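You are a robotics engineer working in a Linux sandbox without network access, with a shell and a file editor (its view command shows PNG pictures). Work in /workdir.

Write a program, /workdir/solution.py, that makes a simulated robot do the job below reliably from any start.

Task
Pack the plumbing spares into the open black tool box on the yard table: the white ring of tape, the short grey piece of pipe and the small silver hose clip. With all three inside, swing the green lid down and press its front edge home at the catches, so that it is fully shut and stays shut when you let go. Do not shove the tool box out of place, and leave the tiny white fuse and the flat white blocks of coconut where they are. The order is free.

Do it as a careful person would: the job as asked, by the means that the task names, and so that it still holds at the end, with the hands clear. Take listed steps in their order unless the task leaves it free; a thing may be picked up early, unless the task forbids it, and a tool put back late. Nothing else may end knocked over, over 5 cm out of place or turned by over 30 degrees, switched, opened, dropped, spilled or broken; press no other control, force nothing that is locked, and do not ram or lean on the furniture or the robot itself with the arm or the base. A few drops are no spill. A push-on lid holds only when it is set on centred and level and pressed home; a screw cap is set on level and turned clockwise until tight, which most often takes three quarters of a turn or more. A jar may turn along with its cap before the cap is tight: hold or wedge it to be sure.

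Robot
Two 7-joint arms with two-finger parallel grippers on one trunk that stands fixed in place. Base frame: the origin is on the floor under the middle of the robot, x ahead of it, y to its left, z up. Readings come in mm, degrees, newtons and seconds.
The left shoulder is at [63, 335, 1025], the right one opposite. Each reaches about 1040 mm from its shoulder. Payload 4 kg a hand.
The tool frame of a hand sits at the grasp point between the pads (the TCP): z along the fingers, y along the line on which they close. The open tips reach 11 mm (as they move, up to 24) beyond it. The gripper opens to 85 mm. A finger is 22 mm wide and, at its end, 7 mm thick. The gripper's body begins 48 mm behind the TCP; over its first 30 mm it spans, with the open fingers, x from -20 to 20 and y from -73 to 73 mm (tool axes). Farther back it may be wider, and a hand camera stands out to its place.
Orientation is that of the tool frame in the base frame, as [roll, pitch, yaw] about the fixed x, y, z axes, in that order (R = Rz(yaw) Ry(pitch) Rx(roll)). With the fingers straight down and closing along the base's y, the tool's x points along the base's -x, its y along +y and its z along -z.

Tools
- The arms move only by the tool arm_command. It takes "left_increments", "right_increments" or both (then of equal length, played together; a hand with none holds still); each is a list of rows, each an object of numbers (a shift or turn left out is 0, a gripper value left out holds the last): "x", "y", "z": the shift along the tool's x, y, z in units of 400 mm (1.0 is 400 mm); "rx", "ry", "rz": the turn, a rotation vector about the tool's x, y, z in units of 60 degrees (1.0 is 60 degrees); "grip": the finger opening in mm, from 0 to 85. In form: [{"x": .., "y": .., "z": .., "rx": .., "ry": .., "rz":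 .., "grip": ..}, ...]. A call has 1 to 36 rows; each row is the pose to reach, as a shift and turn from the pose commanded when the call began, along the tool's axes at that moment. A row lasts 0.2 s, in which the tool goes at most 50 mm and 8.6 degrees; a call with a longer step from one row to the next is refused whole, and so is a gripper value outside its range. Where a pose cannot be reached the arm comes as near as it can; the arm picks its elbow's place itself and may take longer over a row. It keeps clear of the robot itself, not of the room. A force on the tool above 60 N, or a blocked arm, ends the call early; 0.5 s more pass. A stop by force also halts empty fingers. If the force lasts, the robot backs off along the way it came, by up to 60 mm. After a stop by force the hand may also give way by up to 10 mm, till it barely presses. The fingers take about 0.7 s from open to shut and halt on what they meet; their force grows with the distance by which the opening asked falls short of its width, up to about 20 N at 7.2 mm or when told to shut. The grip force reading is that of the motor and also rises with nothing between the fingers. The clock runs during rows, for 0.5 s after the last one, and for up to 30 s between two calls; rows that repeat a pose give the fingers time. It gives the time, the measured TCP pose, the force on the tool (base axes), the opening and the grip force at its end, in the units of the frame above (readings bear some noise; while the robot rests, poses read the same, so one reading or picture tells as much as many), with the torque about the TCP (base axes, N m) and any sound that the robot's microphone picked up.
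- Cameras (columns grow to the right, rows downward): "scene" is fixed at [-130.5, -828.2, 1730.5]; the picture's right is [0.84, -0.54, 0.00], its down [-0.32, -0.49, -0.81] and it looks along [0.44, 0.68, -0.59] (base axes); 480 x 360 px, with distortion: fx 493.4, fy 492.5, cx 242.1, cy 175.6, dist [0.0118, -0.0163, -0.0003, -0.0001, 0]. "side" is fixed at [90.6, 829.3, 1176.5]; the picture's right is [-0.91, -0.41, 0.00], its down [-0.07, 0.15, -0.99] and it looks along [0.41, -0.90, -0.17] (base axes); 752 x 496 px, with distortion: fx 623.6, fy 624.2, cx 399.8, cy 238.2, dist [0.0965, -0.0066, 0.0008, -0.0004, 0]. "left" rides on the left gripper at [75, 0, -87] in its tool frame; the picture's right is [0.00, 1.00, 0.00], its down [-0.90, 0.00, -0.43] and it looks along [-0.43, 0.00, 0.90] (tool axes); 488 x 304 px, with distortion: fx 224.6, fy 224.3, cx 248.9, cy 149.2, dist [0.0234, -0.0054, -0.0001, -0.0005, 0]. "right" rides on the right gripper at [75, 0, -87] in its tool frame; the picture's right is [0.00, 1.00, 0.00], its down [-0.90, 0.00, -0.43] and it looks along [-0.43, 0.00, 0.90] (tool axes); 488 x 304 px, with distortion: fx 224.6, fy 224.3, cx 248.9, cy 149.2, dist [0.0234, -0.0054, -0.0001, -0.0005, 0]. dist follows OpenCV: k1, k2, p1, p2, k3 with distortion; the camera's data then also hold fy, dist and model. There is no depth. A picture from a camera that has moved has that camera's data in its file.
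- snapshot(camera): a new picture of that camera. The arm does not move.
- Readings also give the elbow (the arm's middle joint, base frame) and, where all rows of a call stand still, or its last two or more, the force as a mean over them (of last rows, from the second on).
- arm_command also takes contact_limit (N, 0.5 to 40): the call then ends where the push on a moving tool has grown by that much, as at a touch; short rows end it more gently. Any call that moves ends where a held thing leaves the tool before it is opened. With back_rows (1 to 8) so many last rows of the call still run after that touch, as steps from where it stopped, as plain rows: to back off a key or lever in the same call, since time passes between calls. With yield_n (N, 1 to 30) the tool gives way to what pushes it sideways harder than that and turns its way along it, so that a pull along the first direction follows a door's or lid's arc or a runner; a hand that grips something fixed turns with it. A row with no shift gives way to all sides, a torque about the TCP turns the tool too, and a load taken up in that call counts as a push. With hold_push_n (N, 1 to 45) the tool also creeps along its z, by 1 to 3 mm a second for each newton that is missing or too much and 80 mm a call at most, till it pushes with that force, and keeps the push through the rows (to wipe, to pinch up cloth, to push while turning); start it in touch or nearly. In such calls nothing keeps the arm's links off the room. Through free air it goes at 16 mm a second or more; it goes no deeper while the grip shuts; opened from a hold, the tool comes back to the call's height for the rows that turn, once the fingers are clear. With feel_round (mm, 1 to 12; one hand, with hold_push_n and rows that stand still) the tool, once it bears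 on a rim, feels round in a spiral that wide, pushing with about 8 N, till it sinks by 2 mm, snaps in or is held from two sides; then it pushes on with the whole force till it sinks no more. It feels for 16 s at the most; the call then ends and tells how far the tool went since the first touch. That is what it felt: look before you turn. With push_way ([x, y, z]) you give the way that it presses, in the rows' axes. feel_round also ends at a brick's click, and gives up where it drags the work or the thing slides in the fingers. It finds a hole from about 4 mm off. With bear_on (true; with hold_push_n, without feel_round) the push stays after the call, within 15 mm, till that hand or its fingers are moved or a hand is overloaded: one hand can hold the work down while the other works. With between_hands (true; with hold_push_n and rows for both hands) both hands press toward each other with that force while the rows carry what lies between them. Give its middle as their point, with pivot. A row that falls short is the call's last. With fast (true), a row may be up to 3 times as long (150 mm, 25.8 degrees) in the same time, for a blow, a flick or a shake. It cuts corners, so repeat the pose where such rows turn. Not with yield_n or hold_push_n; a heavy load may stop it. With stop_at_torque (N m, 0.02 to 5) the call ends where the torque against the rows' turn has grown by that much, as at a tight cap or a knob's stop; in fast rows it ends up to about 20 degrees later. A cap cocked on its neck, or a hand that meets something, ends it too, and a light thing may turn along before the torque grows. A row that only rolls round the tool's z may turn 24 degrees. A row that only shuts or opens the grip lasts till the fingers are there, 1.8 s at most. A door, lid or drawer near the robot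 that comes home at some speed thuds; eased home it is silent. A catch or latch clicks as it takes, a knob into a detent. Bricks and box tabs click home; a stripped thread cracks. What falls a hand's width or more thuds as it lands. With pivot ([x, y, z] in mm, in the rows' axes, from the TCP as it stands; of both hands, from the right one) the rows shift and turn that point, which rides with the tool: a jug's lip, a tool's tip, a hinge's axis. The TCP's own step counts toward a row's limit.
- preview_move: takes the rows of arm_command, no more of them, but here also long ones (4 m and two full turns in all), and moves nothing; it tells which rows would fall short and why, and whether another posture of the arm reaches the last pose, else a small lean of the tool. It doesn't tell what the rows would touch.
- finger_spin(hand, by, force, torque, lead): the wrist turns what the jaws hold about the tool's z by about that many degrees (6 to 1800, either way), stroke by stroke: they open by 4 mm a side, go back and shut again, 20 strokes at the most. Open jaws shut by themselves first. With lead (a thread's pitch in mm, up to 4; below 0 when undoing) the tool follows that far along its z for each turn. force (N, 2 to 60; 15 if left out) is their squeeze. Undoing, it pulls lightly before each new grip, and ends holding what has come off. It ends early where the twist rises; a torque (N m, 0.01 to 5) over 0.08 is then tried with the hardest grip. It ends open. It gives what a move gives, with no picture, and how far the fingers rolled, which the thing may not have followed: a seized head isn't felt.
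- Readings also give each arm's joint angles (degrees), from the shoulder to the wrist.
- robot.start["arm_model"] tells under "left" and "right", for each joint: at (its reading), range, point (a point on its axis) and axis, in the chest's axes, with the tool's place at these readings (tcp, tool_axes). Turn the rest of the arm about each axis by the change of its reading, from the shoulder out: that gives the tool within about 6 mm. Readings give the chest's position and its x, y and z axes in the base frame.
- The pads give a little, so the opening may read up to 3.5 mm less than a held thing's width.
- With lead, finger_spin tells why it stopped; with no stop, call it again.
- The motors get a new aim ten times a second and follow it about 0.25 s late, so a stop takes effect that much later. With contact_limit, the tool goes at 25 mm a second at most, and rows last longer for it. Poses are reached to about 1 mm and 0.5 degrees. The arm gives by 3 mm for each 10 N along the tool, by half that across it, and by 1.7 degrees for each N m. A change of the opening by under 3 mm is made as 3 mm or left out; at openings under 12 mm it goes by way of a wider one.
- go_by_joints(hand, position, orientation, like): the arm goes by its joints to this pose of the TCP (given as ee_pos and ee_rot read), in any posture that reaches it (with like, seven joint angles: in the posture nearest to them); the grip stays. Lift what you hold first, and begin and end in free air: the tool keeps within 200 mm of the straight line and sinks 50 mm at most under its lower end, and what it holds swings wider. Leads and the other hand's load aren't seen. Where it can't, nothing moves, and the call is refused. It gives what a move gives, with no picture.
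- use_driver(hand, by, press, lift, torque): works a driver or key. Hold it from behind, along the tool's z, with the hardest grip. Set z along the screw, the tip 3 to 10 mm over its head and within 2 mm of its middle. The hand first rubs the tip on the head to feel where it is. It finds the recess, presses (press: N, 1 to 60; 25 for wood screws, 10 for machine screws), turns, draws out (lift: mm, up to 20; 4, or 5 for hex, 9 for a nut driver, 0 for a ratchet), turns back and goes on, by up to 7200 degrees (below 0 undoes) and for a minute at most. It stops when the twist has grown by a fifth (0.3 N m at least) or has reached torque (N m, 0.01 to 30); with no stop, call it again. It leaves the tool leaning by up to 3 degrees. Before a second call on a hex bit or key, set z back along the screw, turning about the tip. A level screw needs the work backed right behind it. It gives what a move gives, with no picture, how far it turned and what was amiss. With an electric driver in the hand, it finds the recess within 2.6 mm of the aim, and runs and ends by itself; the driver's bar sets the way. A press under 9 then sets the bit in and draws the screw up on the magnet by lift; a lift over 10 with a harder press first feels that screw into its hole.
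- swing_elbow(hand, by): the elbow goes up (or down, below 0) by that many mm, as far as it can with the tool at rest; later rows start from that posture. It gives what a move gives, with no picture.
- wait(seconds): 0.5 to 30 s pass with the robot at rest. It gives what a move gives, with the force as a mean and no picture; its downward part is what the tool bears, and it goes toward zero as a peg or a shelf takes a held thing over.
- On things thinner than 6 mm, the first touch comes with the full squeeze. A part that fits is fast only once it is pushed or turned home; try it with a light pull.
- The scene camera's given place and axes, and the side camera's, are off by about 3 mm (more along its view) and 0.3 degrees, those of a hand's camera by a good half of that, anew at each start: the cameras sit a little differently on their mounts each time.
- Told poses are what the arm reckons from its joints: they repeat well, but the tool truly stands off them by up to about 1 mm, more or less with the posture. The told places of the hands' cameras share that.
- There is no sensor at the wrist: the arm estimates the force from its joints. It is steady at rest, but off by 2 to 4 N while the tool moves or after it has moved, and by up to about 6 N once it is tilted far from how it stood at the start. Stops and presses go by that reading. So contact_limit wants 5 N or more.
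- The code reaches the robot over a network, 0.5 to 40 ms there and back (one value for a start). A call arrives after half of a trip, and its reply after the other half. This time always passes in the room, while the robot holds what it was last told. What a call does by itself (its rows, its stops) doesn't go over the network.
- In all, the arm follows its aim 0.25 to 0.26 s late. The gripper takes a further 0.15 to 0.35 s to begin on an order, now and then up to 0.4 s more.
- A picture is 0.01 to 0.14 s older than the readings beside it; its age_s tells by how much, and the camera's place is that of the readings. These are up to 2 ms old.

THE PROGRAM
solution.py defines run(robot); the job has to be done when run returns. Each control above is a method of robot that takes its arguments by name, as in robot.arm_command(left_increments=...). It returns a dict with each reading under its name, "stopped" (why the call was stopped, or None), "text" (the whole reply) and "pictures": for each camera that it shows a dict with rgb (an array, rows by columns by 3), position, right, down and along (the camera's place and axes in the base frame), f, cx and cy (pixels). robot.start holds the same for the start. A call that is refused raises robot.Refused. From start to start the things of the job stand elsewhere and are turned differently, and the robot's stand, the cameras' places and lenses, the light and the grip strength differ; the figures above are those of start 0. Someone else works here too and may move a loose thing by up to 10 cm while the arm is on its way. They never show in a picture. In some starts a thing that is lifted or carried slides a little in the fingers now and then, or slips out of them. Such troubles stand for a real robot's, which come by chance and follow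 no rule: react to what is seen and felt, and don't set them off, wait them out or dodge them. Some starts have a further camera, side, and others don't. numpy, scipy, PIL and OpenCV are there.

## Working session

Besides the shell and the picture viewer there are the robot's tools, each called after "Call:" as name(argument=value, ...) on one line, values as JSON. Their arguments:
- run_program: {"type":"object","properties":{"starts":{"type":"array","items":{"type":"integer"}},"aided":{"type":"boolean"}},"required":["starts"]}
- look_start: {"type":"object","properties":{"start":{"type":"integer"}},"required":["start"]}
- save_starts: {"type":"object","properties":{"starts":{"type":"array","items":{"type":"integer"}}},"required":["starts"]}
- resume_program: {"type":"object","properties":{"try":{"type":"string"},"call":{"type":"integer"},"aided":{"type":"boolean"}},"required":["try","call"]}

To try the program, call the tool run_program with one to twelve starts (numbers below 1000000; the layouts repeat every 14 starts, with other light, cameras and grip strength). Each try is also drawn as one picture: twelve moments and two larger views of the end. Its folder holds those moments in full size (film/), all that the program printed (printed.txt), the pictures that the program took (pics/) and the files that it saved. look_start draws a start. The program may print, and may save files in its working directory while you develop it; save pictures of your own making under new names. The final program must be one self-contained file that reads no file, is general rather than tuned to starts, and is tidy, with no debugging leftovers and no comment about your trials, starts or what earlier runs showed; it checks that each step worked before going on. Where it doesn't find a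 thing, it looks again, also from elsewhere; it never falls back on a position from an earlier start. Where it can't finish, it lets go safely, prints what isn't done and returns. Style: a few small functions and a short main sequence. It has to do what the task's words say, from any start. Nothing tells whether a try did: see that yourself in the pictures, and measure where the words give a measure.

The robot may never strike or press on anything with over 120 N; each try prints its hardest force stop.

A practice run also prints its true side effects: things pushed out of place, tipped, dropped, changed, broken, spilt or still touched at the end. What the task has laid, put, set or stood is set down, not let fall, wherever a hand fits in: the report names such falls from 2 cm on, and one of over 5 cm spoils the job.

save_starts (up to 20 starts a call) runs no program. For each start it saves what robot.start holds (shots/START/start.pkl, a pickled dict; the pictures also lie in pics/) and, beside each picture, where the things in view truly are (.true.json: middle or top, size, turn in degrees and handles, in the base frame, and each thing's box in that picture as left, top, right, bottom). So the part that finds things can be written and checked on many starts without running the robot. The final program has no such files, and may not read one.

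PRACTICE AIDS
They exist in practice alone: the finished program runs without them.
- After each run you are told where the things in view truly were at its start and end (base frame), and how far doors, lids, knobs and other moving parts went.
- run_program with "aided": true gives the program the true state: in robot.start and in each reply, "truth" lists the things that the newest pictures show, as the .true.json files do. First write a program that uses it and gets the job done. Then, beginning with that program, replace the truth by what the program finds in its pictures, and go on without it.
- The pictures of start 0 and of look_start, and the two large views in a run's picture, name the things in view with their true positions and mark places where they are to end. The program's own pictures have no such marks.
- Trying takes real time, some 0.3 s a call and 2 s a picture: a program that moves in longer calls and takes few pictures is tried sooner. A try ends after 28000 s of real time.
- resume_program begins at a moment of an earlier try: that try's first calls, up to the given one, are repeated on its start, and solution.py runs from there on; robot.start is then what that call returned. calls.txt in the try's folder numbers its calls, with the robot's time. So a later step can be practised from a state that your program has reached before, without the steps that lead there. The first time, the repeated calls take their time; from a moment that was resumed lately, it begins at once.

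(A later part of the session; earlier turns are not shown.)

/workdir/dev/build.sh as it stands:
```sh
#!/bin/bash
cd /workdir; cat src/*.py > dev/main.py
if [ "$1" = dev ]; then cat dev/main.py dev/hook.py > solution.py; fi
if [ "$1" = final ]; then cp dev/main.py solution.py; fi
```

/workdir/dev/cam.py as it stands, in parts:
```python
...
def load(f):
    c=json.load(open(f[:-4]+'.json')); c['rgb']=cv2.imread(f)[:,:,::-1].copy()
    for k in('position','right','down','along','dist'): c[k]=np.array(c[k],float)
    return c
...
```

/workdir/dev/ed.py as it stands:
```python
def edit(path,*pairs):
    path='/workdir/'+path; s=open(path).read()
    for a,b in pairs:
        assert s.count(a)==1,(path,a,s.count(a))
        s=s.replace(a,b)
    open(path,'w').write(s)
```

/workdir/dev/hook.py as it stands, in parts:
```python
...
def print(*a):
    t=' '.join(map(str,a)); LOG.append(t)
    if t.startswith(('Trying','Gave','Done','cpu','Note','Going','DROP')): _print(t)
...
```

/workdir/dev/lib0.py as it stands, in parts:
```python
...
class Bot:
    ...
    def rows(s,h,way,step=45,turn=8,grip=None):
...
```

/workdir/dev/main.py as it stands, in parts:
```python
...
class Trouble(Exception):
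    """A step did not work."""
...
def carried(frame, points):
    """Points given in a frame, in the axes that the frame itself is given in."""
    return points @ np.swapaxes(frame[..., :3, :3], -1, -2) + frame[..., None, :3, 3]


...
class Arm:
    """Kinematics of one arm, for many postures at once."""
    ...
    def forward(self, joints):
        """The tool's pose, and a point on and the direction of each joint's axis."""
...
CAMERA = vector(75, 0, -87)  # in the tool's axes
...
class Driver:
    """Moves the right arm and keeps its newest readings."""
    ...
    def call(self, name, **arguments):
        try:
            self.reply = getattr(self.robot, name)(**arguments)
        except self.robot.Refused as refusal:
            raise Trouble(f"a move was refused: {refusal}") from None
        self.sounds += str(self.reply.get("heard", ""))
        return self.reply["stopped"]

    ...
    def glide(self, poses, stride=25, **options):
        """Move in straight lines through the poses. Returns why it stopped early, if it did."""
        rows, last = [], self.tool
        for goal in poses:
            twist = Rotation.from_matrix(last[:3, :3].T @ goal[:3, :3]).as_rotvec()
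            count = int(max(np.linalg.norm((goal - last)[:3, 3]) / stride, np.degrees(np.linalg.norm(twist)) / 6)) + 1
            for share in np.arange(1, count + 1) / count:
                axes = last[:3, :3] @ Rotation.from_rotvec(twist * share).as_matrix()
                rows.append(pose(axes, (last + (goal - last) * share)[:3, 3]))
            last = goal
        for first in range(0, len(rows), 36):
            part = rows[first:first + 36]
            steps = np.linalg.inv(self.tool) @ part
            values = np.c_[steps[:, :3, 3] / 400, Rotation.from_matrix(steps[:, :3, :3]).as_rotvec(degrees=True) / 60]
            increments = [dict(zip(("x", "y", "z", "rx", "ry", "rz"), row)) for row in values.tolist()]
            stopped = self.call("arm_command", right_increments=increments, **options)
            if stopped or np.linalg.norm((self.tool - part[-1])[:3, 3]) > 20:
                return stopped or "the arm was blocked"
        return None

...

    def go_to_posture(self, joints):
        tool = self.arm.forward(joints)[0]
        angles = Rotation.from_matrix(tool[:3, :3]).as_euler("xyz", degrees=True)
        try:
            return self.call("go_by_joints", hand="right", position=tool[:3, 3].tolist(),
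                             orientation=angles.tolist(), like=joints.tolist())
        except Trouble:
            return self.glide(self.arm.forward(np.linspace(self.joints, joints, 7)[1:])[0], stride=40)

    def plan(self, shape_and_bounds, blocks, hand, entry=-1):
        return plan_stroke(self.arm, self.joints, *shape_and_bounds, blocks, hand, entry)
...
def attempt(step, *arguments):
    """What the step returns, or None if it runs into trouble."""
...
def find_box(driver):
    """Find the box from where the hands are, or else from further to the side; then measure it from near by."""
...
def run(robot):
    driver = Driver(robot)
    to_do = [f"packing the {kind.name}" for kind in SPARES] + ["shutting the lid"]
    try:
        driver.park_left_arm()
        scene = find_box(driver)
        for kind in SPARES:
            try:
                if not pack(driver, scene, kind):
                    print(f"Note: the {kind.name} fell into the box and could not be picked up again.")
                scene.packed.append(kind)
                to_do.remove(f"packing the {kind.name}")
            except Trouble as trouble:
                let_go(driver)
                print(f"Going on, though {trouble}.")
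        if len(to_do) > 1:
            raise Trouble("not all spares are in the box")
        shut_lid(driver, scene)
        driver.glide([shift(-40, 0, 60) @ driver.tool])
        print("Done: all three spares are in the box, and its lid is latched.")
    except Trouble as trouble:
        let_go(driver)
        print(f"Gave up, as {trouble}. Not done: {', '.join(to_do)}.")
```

Call:
resume_program(try="038_start324", call=130, aided=true)

```text
start 324: the program ran to its end; ended at 306 s after 30 calls; force stops 0; side effects: none; picture: runs/044_start324/film.png
truly, at the start (base frame, mm): tape roll middle [352.0, -26.0, 726.0], turned -103.0 degrees; tool box middle [658.0, 102.0, 781.0], turned 92.0 degrees; pipe socket middle [487.0, -21.0, 735.0], turned -169.0 degrees; hose clip middle [477.0, 83.0, 724.0], turned 69.0 degrees; tool box lid middle [484.0, 96.0, 937.0], turned to 105.0 degrees (shut 0.0, open 105.0)
truly, at the end (base frame, mm): tape roll middle [657.0, 58.0, 730.0], turned -159.0 degrees; tool box middle [658.0, 102.0, 781.0], turned 92.0 degrees; pipe socket middle [718.0, 42.0, 739.0], turned -147.0 degrees; tool box lid middle [484.0, 96.0, 937.0], turned to 105.0 degrees (shut 0.0, open 105.0)
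truly, parts that move: tool box lid turns from 0 (shut) to 105 (open) degrees: 105 at the start, 105 to 105 on the way, 105 at the end
(0, -100, 0) step 18 elbow 130 -> 159 wrist -60: dev 1 dt 1.5 [-29.  72. -20.  66. -52. 117. -26.]
(0, -100, 0) step 18 elbow 158 -> 128 wrist -59: dev 1 dt 1.6 [-36.  77. -37.  65. -42. 109. -34.]
(0, -100, 0) step 17 elbow 129 -> 87 wrist -60: dev 2 dt 1.3 [-41.  82. -52.  65. -32. 103. -42.]
(0, -100, 0) step 12 elbow 93 -> 56 wrist -59: dev 2 dt 1.2 [-43.  86. -61.  65. -25. 100. -48.]
(0, -100, 0) step 11 elbow 64 -> 24 wrist -59: dev 3 dt 1.1 [-45.  90. -69.  65. -18.  98. -53.]
(0, -100, 0) step 8 elbow 35 -> 8 wrist -60: dev 4 dt 0.9 [-45.  92. -73.  65. -15.  97. -55.]
(0, -100, 0) step 23 elbow 22 -> 98 wrist -59: dev 2 dt 1.9 [-40.  81. -48.  65. -34. 105. -40.]
(0, -100, 0) step 26 elbow 103 -> 155 wrist -59: dev 0 dt 1.9 [-30.  73. -22.  66. -51. 116. -27.]
(0, -100, -60) step 17 elbow 152 -> 177 wrist -59: dev 1 dt 1.5 [-28.  78. -16.  64. -52. 117. -21.]
(0, -100, -60) step 17 elbow 176 -> 150 wrist -59: dev 1 dt 1.5 [-34.  82. -32.  63. -41. 109. -29.]
(0, -100, -60) step 17 elbow 151 -> 112 wrist -60: dev 0 dt 1.5 [-40.  88. -49.  62. -29. 103. -38.]
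(0, -100, -60) step 12 elbow 113 -> 78 wrist -60: dev 3 dt 1.1 [-42.  91. -58.  62. -22. 101. -43.]
(0, -100, -60) step 11 elbow 87 -> 50 wrist -60: dev 3 dt 1.1 [-44.  95. -66.  62. -15.  99. -48.]
(0, -100, -60) step 8 elbow 59 -> 33 wrist -61: dev 3 dt 0.9 [-45.  97. -70.  62. -12.  98. -51.]
(0, -100, -60) step 23 elbow 45 -> 117 wrist -61: dev 1 dt 1.9 [-39.  87. -46.  62. -31. 104. -36.]
(0, -100, -60) step 25 elbow 120 -> 169 wrist -61: dev 0 dt 1.8 [-29.  80. -20.  63. -49. 115. -23.]
(100, -100, 0) step 15 elbow 77 -> 93 wrist 23: dev 0 dt 1.4 [-21.  86. -43.  24. -34. 117. -18.]
(100, -100, 0) step 19 elbow 92 -> 72 wrist 21: dev 5 dt 1.5 [-22.  89. -57.  23. -21. 116. -21.]
(100, -100, 0) step 19 elbow 76 -> 54 wrist 21: dev 5 dt 1.4 [-23.  91. -71.  23.  -9. 114. -25.]
(100, -100, 0) step 14 elbow 61 -> 42 wrist 21: dev 3 dt 1.1 [-23.  93. -82.  23.   1. 114. -28.]
(100, -100, 0) step 14 elbow 47 -> 28 wrist 21: dev 7 dt 1.2 [-23.  94. -90.  23.   8. 114. -30.]
(100, -100, 0) step 10 elbow 37 -> 24 wrist 21: dev 6 dt 0.8 [-23.  95. -93.  23.  10. 114. -30.]
(100, -100, 0) step 29 elbow 33 -> 69 wrist 21: dev 1 dt 2.2 [-23.  90. -65.  24. -14. 114. -23.]
(100, -100, 0) step 29 elbow 70 -> 101 wrist 22: dev 2 dt 1.9 [-21.  86. -38.  25. -38. 116. -16.]
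```

```bash
cd /workdir/dev; python3 - <<'E'
from ed import edit
edit('src/6_driver.py',
("""    def go_to_posture(self, joints):
        tool = self.arm.forward(joints)[0]
        angles = Rotation.from_matrix(tool[:3, :3]).as_euler("xyz", degrees=True)
""","""    def glide_toward(self, joints):
        return self.glide(self.arm.forward(np.linspace(self.joints, joints, 7)[1:])[0], stride=40)

    def go_to_posture(self, joints):
        \"\"\"Go to a posture near by. Returns why it stopped early, if it did.

        Going by joints may swing wide where the wrist or the elbow sinks under the TCP, so that is done in rows.\"\"\"
        tool, points, _ = self.arm.forward(joints)
        elbow, wrist = points[[3, 5], 2] - tool[2, 3]
        stopped = min(elbow, wrist) < 60 and self.glide_toward(joints)
        if stopped or elbow < 20:
            return stopped
        angles = Rotation.from_matrix(tool[:3, :3]).as_euler("xyz", degrees=True)
"""),
("""            return self.glide(self.arm.forward(np.linspace(self.joints, joints, 7)[1:])[0], stride=40)

    def plan(""","""            return self.glide_toward(joints)

    def plan("""),
("""            for share in np.arange(1, count + 1) / count:
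                stopped = self.go_to_posture(start + (node - start) * share)
                if stopped:
                    raise Trouble(f"the arm was stopped on its way: {stopped}")
""","""            for joints in np.linspace(start, node, count + 1)[1:]:
                stopped = self.go_to_posture(joints)
                if stopped:
                    raise Trouble(f"the arm was stopped on its way: {stopped}")
                if np.abs(self.joints - joints).max() > 40:
                    raise Trouble("the arm came to another posture than the planned one")
"""))
edit('src/7_job.py',("        scene = find_box(driver)\n","        scene = attempt(find_box, driver) or find_box(driver)\n"))
E
cd ..; bash dev/build.sh dev; awk 'length>120' dev/main.py; sed -n '/def glide_toward/,/def park/p' dev/main.py
```

```text
    def glide_toward(self, joints):
        return self.glide(self.arm.forward(np.linspace(self.joints, joints, 7)[1:])[0], stride=40)

    def go_to_posture(self, joints):
        """Go to a posture near by. Returns why it stopped early, if it did.

        Going by joints may swing wide where the wrist or the elbow sinks under the TCP, so that is done in rows."""
        tool, points, _ = self.arm.forward(joints)
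        elbow, wrist = points[[3, 5], 2] - tool[2, 3]
        stopped = min(elbow, wrist) < 60 and self.glide_toward(joints)
        if stopped or elbow < 20:
            return stopped
        angles = Rotation.from_matrix(tool[:3, :3]).as_euler("xyz", degrees=True)
        try:
            return self.call("go_by_joints", hand="right", position=tool[:3, 3].tolist(),
                             orientation=angles.tolist(), like=joints.tolist())
        except Trouble:
            return self.glide_toward(joints)

    def plan(self, shape_and_bounds, blocks, hand, entry=-1):
        return plan_stroke(self.arm, self.joints, *shape_and_bounds, blocks, hand, entry)

    def travel(self, goal, blocks, hand, risk=lambda poses: 0):
        """Go to a posture by a planned way round the blocks."""
        for node in plan_transit(self.arm, self.joints, goal, blocks, hand, risk):
            start = self.joints
            count = int(np.abs(node - start).max() / 45) + 1
            for joints in np.linspace(start, node, count + 1)[1:]:
                stopped = self.go_to_posture(joints)
                if stopped:
                    raise Trouble(f"the arm was stopped on its way: {stopped}")
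                if np.abs(self.joints - joints).max() > 40:
                    raise Trouble("the arm came to another posture than the planned one")

    def park_left_arm(self):
```

Call:
run_program(starts=[324,400,410,411,413,414,408,409], aided=true)

```text
start 324: the program ran to its end; ended at 311 s after 146 calls; force stops 0; side effects: none; picture: runs/045_start324/film.png
truly, at the start (base frame, mm): tape roll middle [352.0, -26.0, 726.0], turned -103.0 degrees; tool box middle [658.0, 102.0, 781.0], turned 92.0 degrees; pipe socket middle [487.0, -21.0, 735.0], turned -169.0 degrees; hose clip middle [477.0, 83.0, 724.0], turned 69.0 degrees; tool box lid middle [484.0, 96.0, 937.0], turned to 105.0 degrees (shut 0.0, open 105.0)
truly, at the end (base frame, mm): tape roll middle [686.0, 33.0, 730.0], turned -122.0 degrees; tool box middle [658.0, 101.0, 781.0], turned 92.0 degrees; pipe socket middle [652.0, 90.0, 739.0], turned -79.0 degrees; hose clip middle [716.0, 87.0, 728.0], turned 129.0 degrees; tool box lid middle [659.0, 101.0, 887.0], turned to -0.0 degrees (shut 0.0, open 105.0); coconut piece middle [430.0, 209.0, 728.0], turned -164.0 degrees; coconut piece middle [430.0, 279.0, 728.0], turned -173.0 degrees; coconut bowl middle [538.0, 500.0, 768.0], turned 180.0 degrees
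truly, parts that move: tool box lid turns from 0 (shut) to 105 (open) degrees: 105 at the start, -0 to 105 on the way, -0 at the end
Done: all three spares are in the box, and its lid is latched.
cpu 62 s, robot 311 s

start 400: the program ran to its end; ended at 333 s after 151 calls; force stops 0; side effects: none; picture: runs/045_start400/film.png
truly, at the start (base frame, mm): tape roll middle [408.0, -61.0, 726.0], turned 47.0 degrees; tool box middle [794.0, 5.0, 781.0], turned 100.0 degrees; pipe socket middle [594.0, -130.0, 735.0], turned 152.0 degrees; hose clip middle [412.0, -164.0, 724.0], turned 92.0 degrees; tool box lid middle [622.0, -25.0, 937.0], turned to 105.0 degrees (shut 0.0, open 105.0)
truly, at the end (base frame, mm): tape roll middle [797.0, -58.0, 730.0], turned -96.0 degrees; tool box middle [791.0, 1.0, 781.0], turned 99.0 degrees; pipe socket middle [852.0, -54.0, 737.0], turned -37.0 degrees; hose clip middle [801.0, 17.0, 728.0], turned 115.0 degrees; tool box lid middle [792.0, 2.0, 887.0], turned to -0.0 degrees (shut 0.0, open 105.0); coconut piece middle [561.0, 80.0, 728.0], turned -164.0 degrees; coconut piece middle [561.0, 150.0, 728.0], turned -173.0 degrees
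truly, parts that move: tool box lid turns from 0 (shut) to 105 (open) degrees: 105 at the start, -0 to 105 on the way, -0 at the end
Done: all three spares are in the box, and its lid is latched.
cpu 83 s, robot 333 s

start 410: the program ran to its end; ended at 318 s after 143 calls; force stops 0; side effects: none; picture: runs/045_start410/film.png
truly, at the start (base frame, mm): tape roll middle [351.0, 28.0, 726.0], turned -178.0 degrees; tool box middle [679.0, 131.0, 781.0], turned 113.0 degrees; pipe socket middle [448.0, 96.0, 735.0], turned -19.0 degrees; hose clip middle [463.0, 5.0, 724.0], turned 18.0 degrees; tool box lid middle [519.0, 62.0, 937.0], turned to 105.0 degrees (shut 0.0, open 105.0)
truly, at the end (base frame, mm): tape roll middle [715.0, 76.0, 730.0], turned 145.0 degrees; tool box middle [679.0, 130.0, 781.0], turned 113.0 degrees; pipe socket middle [690.0, 124.0, 737.0], turned -163.0 degrees; hose clip middle [751.0, 137.0, 728.0], turned -121.0 degrees; tool box lid middle [680.0, 130.0, 887.0], turned to -0.0 degrees (shut 0.0, open 105.0); coconut bowl middle [588.0, 500.0, 768.0], turned 180.0 degrees; coconut piece middle [438.0, 250.0, 728.0], turned -173.0 degrees; coconut piece middle [438.0, 180.0, 728.0], turned -164.0 degrees
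truly, parts that move: tool box lid turns from 0 (shut) to 105 (open) degrees: 105 at the start, -0 to 105 on the way, -0 at the end; grater switch turns from 0 (shut) to 50 (open) degrees: -0 at the start, -0 to -0 on the way, -0 at the end
Done: all three spares are in the box, and its lid is latched.
cpu 78 s, robot 318 s

start 411: the program ran to its end; ended at 291 s after 148 calls; force stops 0; side effects: none; picture: runs/045_start411/film.png
truly, at the start (base frame, mm): tape roll middle [299.0, -130.0, 726.0], turned -167.0 degrees; tool box middle [647.0, 17.0, 781.0], turned 74.0 degrees; pipe socket middle [427.0, -67.0, 735.0], turned 177.0 degrees; hose clip middle [426.0, 3.0, 724.0], turned 91.0 degrees; tool box lid middle [479.0, 65.0, 937.0], turned to 105.0 degrees (shut 0.0, open 105.0)
truly, at the end (base frame, mm): tape roll middle [641.0, 26.0, 730.0], turned 132.0 degrees; tool box middle [647.0, 15.0, 781.0], turned 74.0 degrees; pipe socket middle [661.0, -43.0, 739.0], turned 148.0 degrees; hose clip middle [707.0, 12.0, 728.0], turned 80.0 degrees; tool box lid middle [648.0, 15.0, 887.0], turned to -0.0 degrees (shut 0.0, open 105.0); grating roller middle [555.0, 450.0, 905.0], turned to 0.0 degrees (shut 0.0, open 360.0)
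truly, parts that move: tool box lid turns from 0 (shut) to 105 (open) degrees: 105 at the start, -0 to 105 on the way, -0 at the end; grating roller turns from 0 (shut) to 360 (open) degrees: 0 at the start, 0 to 0 on the way, 0 at the end
Done: all three spares are in the box, and its lid is latched.
cpu 59 s, robot 291 s

start 413: the program ran to its end; ended at 319 s after 156 calls; force stops 0; side effects: none; picture: runs/045_start413/film.png
truly, at the start (base frame, mm): tape roll middle [337.0, 88.0, 726.0], turned 85.0 degrees; tool box middle [689.0, 130.0, 781.0], turned 94.0 degrees; pipe socket middle [515.0, 137.0, 735.0], turned 99.0 degrees; hose clip middle [477.0, -96.0, 724.0], turned -165.0 degrees; tool box lid middle [515.0, 119.0, 937.0], turned to 105.0 degrees (shut 0.0, open 105.0)
truly, at the end (base frame, mm): tape roll middle [688.0, 26.0, 730.0], turned 30.0 degrees; tool box middle [689.0, 129.0, 781.0], turned 93.0 degrees; pipe socket middle [737.0, 63.0, 739.0], turned 142.0 degrees; hose clip middle [671.0, 80.0, 728.0], turned -53.0 degrees; tool box lid middle [690.0, 129.0, 887.0], turned to -0.0 degrees (shut 0.0, open 105.0); coconut bowl middle [588.0, 450.0, 768.0], turned 180.0 degrees; coconut piece middle [480.0, 202.0, 728.0], turned -164.0 degrees; coconut piece middle [480.0, 272.0, 728.0], turned -173.0 degrees
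truly, parts that move: tool box lid turns from 0 (shut) to 105 (open) degrees: 105 at the start, -0 to 105 on the way, -0 at the end; grater switch turns from 0 (shut) to 50 (open) degrees: -0 at the start, -0 to -0 on the way, -0 at the end
Trying again: the tape is no longer under the fingers.
Done: all three spares are in the box, and its lid is latched.
cpu 65 s, robot 319 s

start 414: the program ran to its end; ended at 366 s after 166 calls; force stops 0; side effects: none; picture: runs/045_start414/film.png
truly, at the start (base frame, mm): tape roll middle [408.0, -61.0, 726.0], turned 47.0 degrees; tool box middle [794.0, 5.0, 781.0], turned 100.0 degrees; pipe socket middle [594.0, -130.0, 735.0], turned 152.0 degrees; hose clip middle [412.0, -164.0, 724.0], turned 92.0 degrees; tool box lid middle [622.0, -25.0, 937.0], turned to 105.0 degrees (shut 0.0, open 105.0)
truly, at the end (base frame, mm): tape roll middle [797.0, -49.0, 730.0], turned -62.0 degrees; tool box middle [793.0, 3.0, 781.0], turned 99.0 degrees; pipe socket middle [843.0, -61.0, 737.0], turned -48.0 degrees; hose clip middle [794.0, 22.0, 728.0], turned 102.0 degrees; tool box lid middle [794.0, 3.0, 887.0], turned to -0.0 degrees (shut 0.0, open 105.0); coconut piece middle [561.0, 150.0, 728.0], turned -173.0 degrees; coconut piece middle [561.0, 80.0, 728.0], turned -164.0 degrees; coconut bowl middle [638.0, 400.0, 768.0], turned 180.0 degrees
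truly, parts that move: tool box lid turns from 0 (shut) to 105 (open) degrees: 105 at the start, -0 to 105 on the way, -0 at the end
Trying again: the pipe is no longer under the fingers.
Done: all three spares are in the box, and its lid is latched.
cpu 94 s, robot 366 s

start 408: the program ran to its end; ended at 365 s after 165 calls; force stops 0; side effects: none; picture: runs/045_start408/film.png
truly, at the start (base frame, mm): tape roll middle [352.0, -26.0, 726.0], turned -103.0 degrees; tool box middle [658.0, 102.0, 781.0], turned 92.0 degrees; pipe socket middle [487.0, -21.0, 735.0], turned -169.0 degrees; hose clip middle [477.0, 83.0, 724.0], turned 69.0 degrees; tool box lid middle [484.0, 96.0, 937.0], turned to 105.0 degrees (shut 0.0, open 105.0); coconut piece middle [350.0, 209.0, 728.0], turned 167.0 degrees
truly, at the end (base frame, mm): tape roll middle [685.0, 28.0, 730.0], turned -132.0 degrees; tool box middle [658.0, 100.0, 781.0], turned 91.0 degrees; pipe socket middle [664.0, 88.0, 739.0], turned -86.0 degrees; hose clip middle [641.0, 3.0, 728.0], turned 43.0 degrees; tool box lid middle [659.0, 100.0, 887.0], turned to -0.0 degrees (shut 0.0, open 105.0); coconut piece middle [430.0, 209.0, 728.0], turned -164.0 degrees; coconut piece middle [430.0, 279.0, 728.0], turned -173.0 degrees
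truly, parts that move: tool box lid turns from 0 (shut) to 105 (open) degrees: 105 at the start, -0 to 105 on the way, -0 at the end; grater switch turns from 0 (shut) to 50 (open) degrees: -0 at the start, -0 to -0 on the way, -0 at the end
Trying again: the arm was stopped on its way: stopped (right hand): the held thing left the tool; the commanded pose is now the measured one.
Done: all three spares are in the box, and its lid is latched.
cpu 83 s, robot 365 s

start 409: the program ran to its end; ended at 289 s after 139 calls; force stops 0; side effects: none; picture: runs/045_start409/film.png
truly, at the start (base frame, mm): tape roll middle [504.0, -54.0, 726.0], turned -162.0 degrees; tool box middle [746.0, 71.0, 781.0], turned 83.0 degrees; pipe socket middle [448.0, 34.0, 735.0], turned 4.0 degrees; hose clip middle [560.0, 72.0, 724.0], turned 129.0 degrees; tool box lid middle [573.0, 91.0, 937.0], turned to 105.0 degrees (shut 0.0, open 105.0); grating roller middle [605.0, 400.0, 905.0], turned to 0.0 degrees (shut 0.0, open 360.0); coconut piece middle [400.0, 216.0, 728.0], turned -167.0 degrees; coconut piece middle [400.0, 146.0, 728.0], turned 167.0 degrees; coconut piece middle [480.0, 216.0, 728.0], turned -173.0 degrees
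truly, at the end (base frame, mm): tape roll middle [727.0, -29.0, 730.0], turned 141.0 degrees; tool box middle [746.0, 69.0, 781.0], turned 83.0 degrees; pipe socket middle [744.0, 46.0, 739.0], turned -90.0 degrees; hose clip middle [790.0, -19.0, 728.0], turned -157.0 degrees; tool box lid middle [747.0, 69.0, 887.0], turned to -0.0 degrees (shut 0.0, open 105.0); grating roller middle [605.0, 400.0, 905.0], turned to 0.0 degrees (shut 0.0, open 360.0); coconut bowl middle [588.0, 400.0, 768.0], turned 180.0 degrees
truly, parts that move: tool box lid turns from 0 (shut) to 105 (open) degrees: 105 at the start, -0 to 105 on the way, -0 at the end; grating roller turns from 0 (shut) to 360 (open) degrees: 0 at the start, 0 to 0 on the way, 0 at the end; grater switch turns from 0 (shut) to 50 (open) degrees: -0 at the start, -0 to -0 on the way, -0 at the end
Done: all three spares are in the box, and its lid is latched.
cpu 53 s, robot 289 s
```

```bash
cd /workdir; grep -H "JOINT DEV\|REFUSED\|out of reach\|plan cost" runs/045_*/dev.txt | cut -c1-250; python3 - <<'E'
import pickle,numpy as np,glob
for f in sorted(glob.glob('runs/045_*/log.pkl')):
    log=pickle.load(open(f,'rb'))
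    # in-place posture settings, and the box's track
    s=[];prev=log[0][2];pn=None
    for i,(n,k,r) in enumerate(log):
        if 'right_ee_pos' not in r: continue
        if n=='go_by_joints' and k['hand']=='right' and pn=='arm_command' and np.linalg.norm(np.subtract(k['position'],prev['right_ee_pos']))<8 and r['right_ee_pos'][2]>880:
            s.append('[%d] %.0f>%.0f'%(i,np.abs(np.subtract(k['like'],prev['right_joint angles'])).max(),np.abs(np.subtract(k['like'],r['right_joint angles'])).max()))
        prev=r;pn=n
    tr=[];last=None
    for i,(n,k,r) in enumerate(log):
        for t in r.get('truth',[]) or []:
            if t['name']=='tool box':
                c=(*t['centre'][:2],t['yaw'])
                if c!=last: tr.append((i,c)); last=c
    print(f[5:-8],s,tr)
E
```

```text
runs/045_start324/dev.txt:    plan cost 5.3 7s n6
runs/045_start324/dev.txt:   REFUSED go_by_joints it found no way there; nothing moved {'position': [622.0, 78.0, 1106.0], 'orientation': [-179.0, 60.0, -134.0], 'like': [38.0, 22.0, 10.0, 98.0, 93.0, -16.0, 92.0]}
runs/045_start324/dev.txt:    plan cost 6.7 7s n6
runs/045_start324/dev.txt:    plan cost 5.5 2s n1
runs/045_start400/dev.txt:    plan cost 8.6 8s n8
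runs/045_start400/dev.txt:    plan cost 9.2 10s n8
runs/045_start400/dev.txt:    plan cost 6.3 3s n1
runs/045_start408/dev.txt:    plan cost 5.6 7s n6
runs/045_start408/dev.txt:   REFUSED go_by_joints it found no way there; nothing moved {'position': [387.0, 27.0, 910.0], 'orientation': [172.0, 34.0, -140.0], 'like': [33.0, 19.0, -14.0, 127.0, 109.0, -1.0, 70.0]}
runs/045_start408/dev.txt:    plan cost 6.8 6s n6
runs/045_start408/dev.txt:  [95] 217s go_by [396.3, 105.5, 898.5] F [-0.4, 0.3, -0.1] w 0.0 JOINT DEV 15 {'stopped': 'stopped (right hand): the held thing left the tool; the commanded pose is now the measured one', 'heard': 'thud', 'stopped (right ha
runs/045_start408/dev.txt:    plan cost 5.4 3s n1
runs/045_start408/dev.txt:  [160] 356s go_by [734.6, 202.9, 999.5] F [0.0, 0.7, -2.6] w 0.0 JOINT DEV 8 
runs/045_start409/dev.txt:    plan cost 5.7 6s n6
runs/045_start409/dev.txt:    plan cost 5.9 2s n1
runs/045_start410/dev.txt:    plan cost 8.1 8s n8
runs/045_start410/dev.txt:    plan cost 7.6 9s n8
runs/045_start410/dev.txt:    plan cost 5.5 3s n1
runs/045_start411/dev.txt:    plan cost 5.4 2s n1
runs/045_start413/dev.txt:    plan cost 5.5 7s n6
runs/045_start413/dev.txt:    plan cost 5.7 2s n1
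runs/045_start413/dev.txt:  [138] 290s go_by [649.1, 54.1, 1052.8] F [-1.2, -2.5, -1.2] w 76.4 JOINT DEV 9 
runs/045_start414/dev.txt:    plan cost 9.0 7s n8
runs/045_start414/dev.txt:    plan cost 11.9 10s n8
runs/045_start414/dev.txt:    plan cost 6.3 3s n1
045_start324 ['[115] 9>1', '[119] 6>2'] [(0, (658.0, 102.0, 92.0)), (122, (658.0, 101.0, 92.0))]
045_start400 ['[122] 5>1', '[124] 2>2'] [(0, (794.0, 5.0, 100.0)), (127, (792.0, 3.0, 99.0)), (128, (791.0, 1.0, 99.0))]
045_start408 ['[138] 4>0'] [(0, (658.0, 102.0, 92.0)), (137, (658.0, 101.0, 92.0)), (142, (658.0, 100.0, 91.0))]
045_start409 ['[113] 4>2'] [(0, (746.0, 71.0, 83.0)), (116, (746.0, 70.0, 83.0)), (117, (746.0, 69.0, 83.0))]
045_start410 ['[113] 6>6', '[117] 18>3'] [(0, (679.0, 131.0, 113.0)), (120, (679.0, 130.0, 113.0))]
045_start411 [] [(0, (647.0, 17.0, 74.0)), (125, (647.0, 16.0, 74.0)), (126, (647.0, 15.0, 74.0))]
045_start413 ['[130] 1>1'] [(0, (689.0, 130.0, 94.0)), (133, (689.0, 129.0, 93.0))]
045_start414 ['[140] 4>2'] [(0, (794.0, 5.0, 100.0)), (143, (793.0, 4.0, 99.0)), (144, (793.0, 2.0, 99.0)), (164, (793.0, 3.0, 99.0))]
```

```bash
cd /workdir; python3 dev/gbj.py > /dev/null; python3 - <<'E'
import pickle,numpy as np,sys
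sys.path.insert(0,'dev')
from main import *
np.set_printoptions(precision=0,suppress=True,linewidth=220)
rows=pickle.load(open('dev/gbj.pkl','rb'))
arm=Arm(pickle.load(open('runs/039_start324/log.pkl','rb'))[0][2],'right')
for name,i,a,like,got,dt in rows:
    if got is None and name[:3] in('032','039','045'):
        T,P,A=arm.forward(np.linspace(a,like,5))
        print(name,i,a,like); 
        for k in range(5): print('   tcp',T[k,:3,3],'z',(T[k,:3,2]*100),'x',T[k,:3,0]*100,'wr',P[k,5],'elb',P[k,3],'cam',carried(T[k],CAMERA[None])[0])
E
grep -n "" runs/045_start324/calls.txt | sed -n 55,72p; cat runs/045_start324/dev.txt | head -30; cat runs/045_start408/dev.txt | head -30
```

```text
032_start9 132 [ 39.   8.   1. 121.  68.  -4.  95.] [ 35.  25.  25.  98.  95. -41.  81.]
   tcp [ 476.   29. 1056.] z [ 58.  55. -61.] x [-65. -13. -74.] wr [ 297. -140. 1243.] elb [ 109. -297. 1441.] cam [ 376.  -29. 1053.]
   tcp [ 526.   40. 1075.] z [ 58.  60. -55.] x [-62. -11. -78.] wr [ 346. -147. 1245.] elb [ 134. -278. 1436.] cam [ 429.  -21. 1064.]
   tcp [ 569.   40. 1085.] z [ 57.  64. -51.] x [-59. -12. -80.] wr [ 394. -159. 1245.] elb [ 160. -261. 1428.] cam [ 476.  -25. 1070.]
   tcp [ 604.   31. 1086.] z [ 53.  67. -51.] x [-57. -16. -81.] wr [ 439. -177. 1244.] elb [ 186. -246. 1418.] cam [ 515.  -39. 1070.]
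   tcp [ 630.   13. 1076.] z [ 49.  68. -55.] x [-56. -23. -79.] wr [ 480. -198. 1245.] elb [ 211. -232. 1405.] cam [ 545.  -63. 1064.]
039_start324 61 [ 75.  33.  31. 121.  24.  11. 111.] [ 47.   2.  -1. 133.  41.  -9. 129.]
   tcp [429. -28. 842.] z [ 48.   4. -88.] x [-88.  -8. -48.] wr [ 282.  -39. 1114.] elb [ 126. -110. 1378.] cam [322. -37. 882.]
   tcp [416.  -3. 875.] z [ 46.  21. -87.] x [-86. -16. -49.] wr [ 276.  -67. 1143.] elb [ 133. -166. 1405.] cam [312. -33. 913.]
   tcp [401.  19. 921.] z [ 45.  37. -81.] x [-80. -24. -55.] wr [ 263.  -96. 1172.] elb [ 126. -222. 1426.] cam [302. -31. 950.]
   tcp [382.  37. 976.] z [ 45.  52. -72.] x [-70. -30. -65.] wr [ 244. -126. 1200.] elb [ 106. -276. 1440.] cam [291. -31. 990.]
   tcp [ 356.   47. 1033.] z [ 45.  65. -61.] x [-55. -34. -76.] wr [ 218. -154. 1223.] elb [  74. -323. 1445.] cam [ 276.  -35. 1029.]
045_start324 62 [ 44.  -1. -19. 129.  72.  17.  64.] [ 38.  22.  10.  98.  93. -16.  92.]
   tcp [ 342.   31. 1047.] z [ 57.  49. -66.] x [-76.  -0. -66.] wr [ 166. -120. 1251.] elb [  56. -342. 1446.] cam [ 236.  -12. 1055.]
   tcp [ 407.   68. 1071.] z [ 57.  55. -61.] x [-70.  -6. -71.] wr [ 230. -102. 1260.] elb [  88. -312. 1444.] cam [ 305.   16. 1070.]
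   tcp [ 479.   88. 1089.] z [ 58.  59. -56.] x [-61. -13. -78.] wr [ 298.  -94. 1263.] elb [ 121. -285. 1439.] cam [ 382.   27. 1080.]
   tcp [ 551.   91. 1100.] z [ 60.  61. -52.] x [-50. -23. -84.] wr [ 366.  -97. 1262.] elb [ 154. -260. 1429.] cam [ 461.   21. 1083.]
   tcp [ 618.   80. 1102.] z [ 61.  61. -51.] x [-36. -36. -86.] wr [ 430. -109. 1259.] elb [ 188. -237. 1415.] cam [ 538.   -0. 1081.]
045_start408 61 [ 50.  33.  -7. 117.  67.  32.  62.] [ 33.  19. -14. 127. 109.  -1.  70.]
   tcp [431. -19. 842.] z [ 50.  -3. -87.] x [-87.   5. -50.] wr [ 277.  -11. 1110.] elb [ 209. -159. 1379.] cam [322. -13. 880.]
   tcp [438.   4. 862.] z [ 51.  13. -85.] x [-85. -10. -52.] wr [ 282.  -37. 1126.] elb [ 206. -186. 1392.] cam [331. -15. 898.]
   tcp [432.  21. 882.] z [ 48.  27. -84.] x [-80. -25. -54.] wr [ 284.  -63. 1141.] elb [ 200. -213. 1404.] cam [330. -21. 914.]
   tcp [413.  30. 899.] z [ 42.  39. -82.] x [-72. -41. -56.] wr [ 284.  -89. 1154.] elb [ 190. -238. 1414.] cam [322. -34. 929.]
   tcp [382.  29. 911.] z [ 33.  46. -82.] x [-62. -55. -56.] wr [ 281. -114. 1165.] elb [ 177. -261. 1423.] cam [308. -53. 940.]
55:55 111.6 s arm_command
56:56 111.7 s snapshot
57:57 115.8 s arm_command
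58:58 116.5 s arm_command
59:59 117.9 s arm_command
60:60 119.8 s arm_command
61:61 124.8 s go_by_joints
62:62 128.0 s arm_command
63:63 129.8 s go_by_joints
64:64 132.3 s go_by_joints
65:65 135.3 s arm_command
66:66 138.7 s arm_command
67:67 139.4 s arm_command
68:68 140.6 s arm_command
69:69 144.0 s arm_command
70:70 146.8 s go_by_joints
71:71 148.8 s go_by_joints
72:72 150.9 s go_by_joints
search_box 1.90 [-5.  16.2  7.5  0.1]
[6] refit [-1.5 -0.8  2.1 -0.2]
[11] refit [-1.7 -0.8  2.2 -0.2]
[11]   see t 0.93 (350,-29) e3 | p 0.79 (485,-22) e3 | h 0.49 (472,79) e3
[16]   see t 0.94 (350,-28) e3 | p 0.83 (485,-23) e2 | h 0.47 (475,80) e1
[22]   see t 0.93 (351,-28) e2
[24]   low t 0.89 (349,-27) e3
[28] picked w 46.8 z 720.0 tilt 0
[43]   see t 0.95 (684,32) e2 | h 0.42 (593,-200) e303
[48]   see p 0.84 (486,-23) e2 | h 0.65 (473,79) e3
    plan cost 5.3 7s n6
[54]   see p 0.84 (488,-22) e2 | h 0.51 (475,80) e1
[56]   low p 0.78 (485,-22) e2
[60] picked w 26.8 z 720.0 tilt 29
   REFUSED go_by_joints it found no way there; nothing moved {'position': [622.0, 78.0, 1106.0], 'orientation': [-179.0, 60.0, -134.0], 'like': [38.0, 22.0, 10.0, 98.0, 93.0, -16.0, 92.0]}
[75]   see t 0.94 (685,32) e2 | p 0.83 (650,91) e3
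[80]   see h 0.54 (474,79) e2
    plan cost 6.7 7s n6
[87]   see h 0.49 (473,80) e3
[89]   low h 0.63 (476,80) e0
[93] picked w 28.3 z 720.0 tilt 28
[109]   see t 0.94 (684,33) e2 | p 0.83 (649,90) e3 | h 0.83 (717,85) e1
[109] refit [-1.4 -1.4 -0.  -0. ]
[120] refit [-1.3 -1.6 -0.   0.1]
  [123] 273s arm_c [737.6, -152.4, 894.7] F [-2.0, 4.0, -0.1] w 76.4  {'heard': 'click'}
    plan cost 5.5 2s n1
  lid match 105 0.47 -0.0 [ 63.1 -17.2  -0.   -7.8]
  lid match 2 1.76 -0.0 [-2.1 -2.7 -0.  -0. ]
[137] pressed 14 True click
[144] pressed 14 True click
search_box 2.24 [-0.2 -0.9  3.6 -0.2]
[6] refit [ 1.5  0.9  2.  -0.5]
[11] refit [ 1.3  1.2  2.  -0.5]
[11]   see t 0.92 (354,-29) e3 | p 0.81 (489,-23) e3
[16]   see t 0.93 (354,-27) e3 | p 0.80 (489,-23) e3 | h 0.43 (478,79) e2
[22]   see t 0.93 (355,-28) e3
[24]   low t 0.92 (353,-27) e2
[28] picked w 46.8 z 719.9 tilt 0
[43]   see t 0.95 (689,29) e3
[48]   see p 0.84 (490,-22) e4 | h 0.64 (479,79) e3
    plan cost 5.6 7s n6
[54]   see p 0.82 (493,-23) e7 | h 0.54 (480,79) e4
[56]   low p 0.76 (491,-22) e4
[60] picked w 26.8 z 719.9 tilt 30
   REFUSED go_by_joints it found no way there; nothing moved {'position': [387.0, 27.0, 910.0], 'orientation': [172.0, 34.0, -140.0], 'like': [33.0, 19.0, -14.0, 127.0, 109.0, -1.0, 70.0]}
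[75]   see t 0.95 (689,28) e4 | p 0.83 (667,88) e3
[80]   see h 0.60 (478,79) e2
    plan cost 6.8 6s n6
[88]   see h 0.52 (481,77) e6
[90]   low h 0.59 (481,79) e6
[94] picked w 28.4 z 719.9 tilt 29
  [95] 217s go_by [396.3, 105.5, 898.5] F [-0.4, 0.3, -0.1] w 0.0 JOINT DEV 15 {'stopped': 'stopped (right hand): the held thing left the tool; the commanded pose is now the measured one', 'heard': 'thud', 'stopped (right hand)': 'the held thing left the tool; the commanded pose
Trying again: the arm was stopped on its way: stopped (right hand): the held thing left the tool; the commanded pose is now the measured one.
[102]   see h 0.73 (340,115) e3
[108]   see h 0.69 (339,113) e4
[110]   low h 0.81 (339,114) e3
[114] picked w 21.6 z 719.9 tilt 4
[129]   see t 0.93 (689,29) e3 | p 0.81 (667,88) e3 | h 0.87 (643,1) e4
[129] refit [ 3.8  0.  -0.1 -0.3]
[139] refit [ 2.2  0.5 -0.1 -0.6]
```

```bash
cd /workdir; cat > solution.py <<'E'
import numpy as np,sys,pickle
sys.path.insert(0,'/workdir/dev')
from main import *
np.set_printoptions(precision=0,suppress=True,linewidth=220)
def run(robot):
    s0=pickle.load(open('/workdir/runs/045_start324/log.pkl','rb'))[0][2]
    here=robot.start; robot.start=s0
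    d=Driver(robot); d.reply=here; arm=d.arm
    ja=d.joints; jb=np.array([38,22,10,98,93,-16,92.]); print(ja,d.width)
    def go(like,tag):
        goal=arm.forward(like)[0]; t=d.reply['time']
        try:
            st=d.call("go_by_joints",hand="right",position=goal[:3,3].tolist(),orientation=Rotation.from_matrix(goal[:3,:3]).as_euler('xyz',degrees=True).tolist(),like=like.tolist())
            print(tag,'dev %.0f dt %.1f'%(np.abs(d.joints-like).max(),d.reply['time']-t),d.joints,goal[:3,3],d.width,st); return True
        except Trouble as e: print(tag,e,goal[:3,3])
    for sh in (1,0.8,0.6,0.4,0.2):
        if go(ja+(jb-ja)*sh,'share %.1f'%sh): go(ja,'  back')
    for name,dj in (('higher',(0,-12,0,-8,0,0,0)),('turned away',(45,0,0,0,0,0,0)),('turned other way',(-45,0,0,0,0,0,0))):
        if go(ja+dj,name+' start'):
            if go(jb+dj,name): go(ja+dj,'  back')
            go(ja,'  home')
    for sh in (0.25,0.5,0.75,1): go(ja+(jb-ja)*sh,'stepwise %.2f'%sh)
E
```

```text
(no output)
```

Call:
resume_program(try="045_start324", call=61, aided=true)

```text
start 324: the program ran to its end; ended at 145 s after 19 calls; force stops 0; side effects: pipe socket is still touched; picture: runs/046_start324/film.png
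truly, at the start (base frame, mm): tape roll middle [352.0, -26.0, 726.0], turned -103.0 degrees; tool box middle [658.0, 102.0, 781.0], turned 92.0 degrees; pipe socket middle [487.0, -21.0, 735.0], turned -169.0 degrees; hose clip middle [477.0, 83.0, 724.0], turned 69.0 degrees; tool box lid middle [484.0, 96.0, 937.0], turned to 105.0 degrees (shut 0.0, open 105.0)
truly, at the end (base frame, mm): tape roll middle [669.0, 64.0, 730.0], turned -130.0 degrees; tool box middle [651.0, 143.0, 781.0], turned 81.0 degrees; pipe socket middle [627.0, 89.0, 1095.0], turned -116.0 degrees; hose clip middle [477.0, 83.0, 724.0], turned 69.0 degrees; tool box lid middle [479.0, 171.0, 937.0], turned to 105.0 degrees (shut 0.0, open 105.0); coconut piece middle [430.0, 209.0, 728.0], turned -164.0 degrees
truly, parts that move: tool box lid turns from 0 (shut) to 105 (open) degrees: 105 at the start, 105 to 105 on the way, 105 at the end
[ 44.  -1. -19. 129.  72.  17.  64.] 26.8
share 1.0 a move was refused: it found no way there; nothing moved [ 618.   80. 1102.]
share 0.8 a move was refused: it found no way there; nothing moved [ 565.   89. 1101.]
share 0.6 dev 2 dt 1.8 [ 40.  13.  -2. 110.  87.  -3.  79.] [ 508.   91. 1095.] 26.8 None
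  back dev 5 dt 1.7 [ 48.  -2. -14. 130.  72.  16.  64.] [ 342.   31. 1047.] 26.8 None
share 0.4 dev 1 dt 1.4 [ 41.   8.  -8. 117.  81.   4.  75.] [ 450.   82. 1083.] 26.8 None
  back dev 4 dt 1.4 [ 48.  -1. -14. 129.  72.  17.  65.] [ 342.   31. 1047.] 26.8 None
share 0.2 dev 2 dt 1.0 [ 44.   3. -11. 123.  77.  10.  69.] [ 393.   62. 1066.] 26.8 None
  back dev 4 dt 1.1 [ 48.  -1. -15. 130.  73.  18.  63.] [ 342.   31. 1047.] 26.8 None
higher start dev 2 dt 1.2 [ 44. -13. -19. 121.  70.  17.  66.] [ 344.   56. 1217.] 26.8 None
higher a move was refused: it found no way there; nothing moved [ 611.   73. 1327.]
  home dev 2 dt 1.4 [ 42.  -1. -20. 129.  72.  16.  64.] [ 342.   31. 1047.] 26.8 None
turned away start a move was refused: it found no way there; nothing moved [   5.  125. 1047.]
turned other way start dev 20 dt 2.7 [ 19.  -2.   1. 130.  72.  18.  64.] [ 515. -275. 1047.] 26.8 None
turned other way a move was refused: it found no way there; nothing moved [ 745. -435. 1102.]
  home dev 4 dt 1.8 [ 40.  -1. -23. 129.  71.  18.  65.] [ 342.   31. 1047.] 26.8 None
stepwise 0.25 dev 7 dt 1.2 [ 35.   5. -19. 121.  76.   9.  73.] [ 407.   68. 1071.] 26.8 None
stepwise 0.50 dev 2 dt 1.1 [ 39.  10.  -7. 114.  83.   1.  78.] [ 479.   88. 1089.] 26.8 None
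stepwise 0.75 dev 2 dt 1.3 [ 38.  16.   2. 106.  86.  -8.  88.] [ 551.   91. 1100.] 26.8 None
stepwise 1.00 dev 2 dt 1.1 [ 37.  22.   8.  98.  93. -16.  92.] [ 618.   80. 1102.] 26.8 None
```

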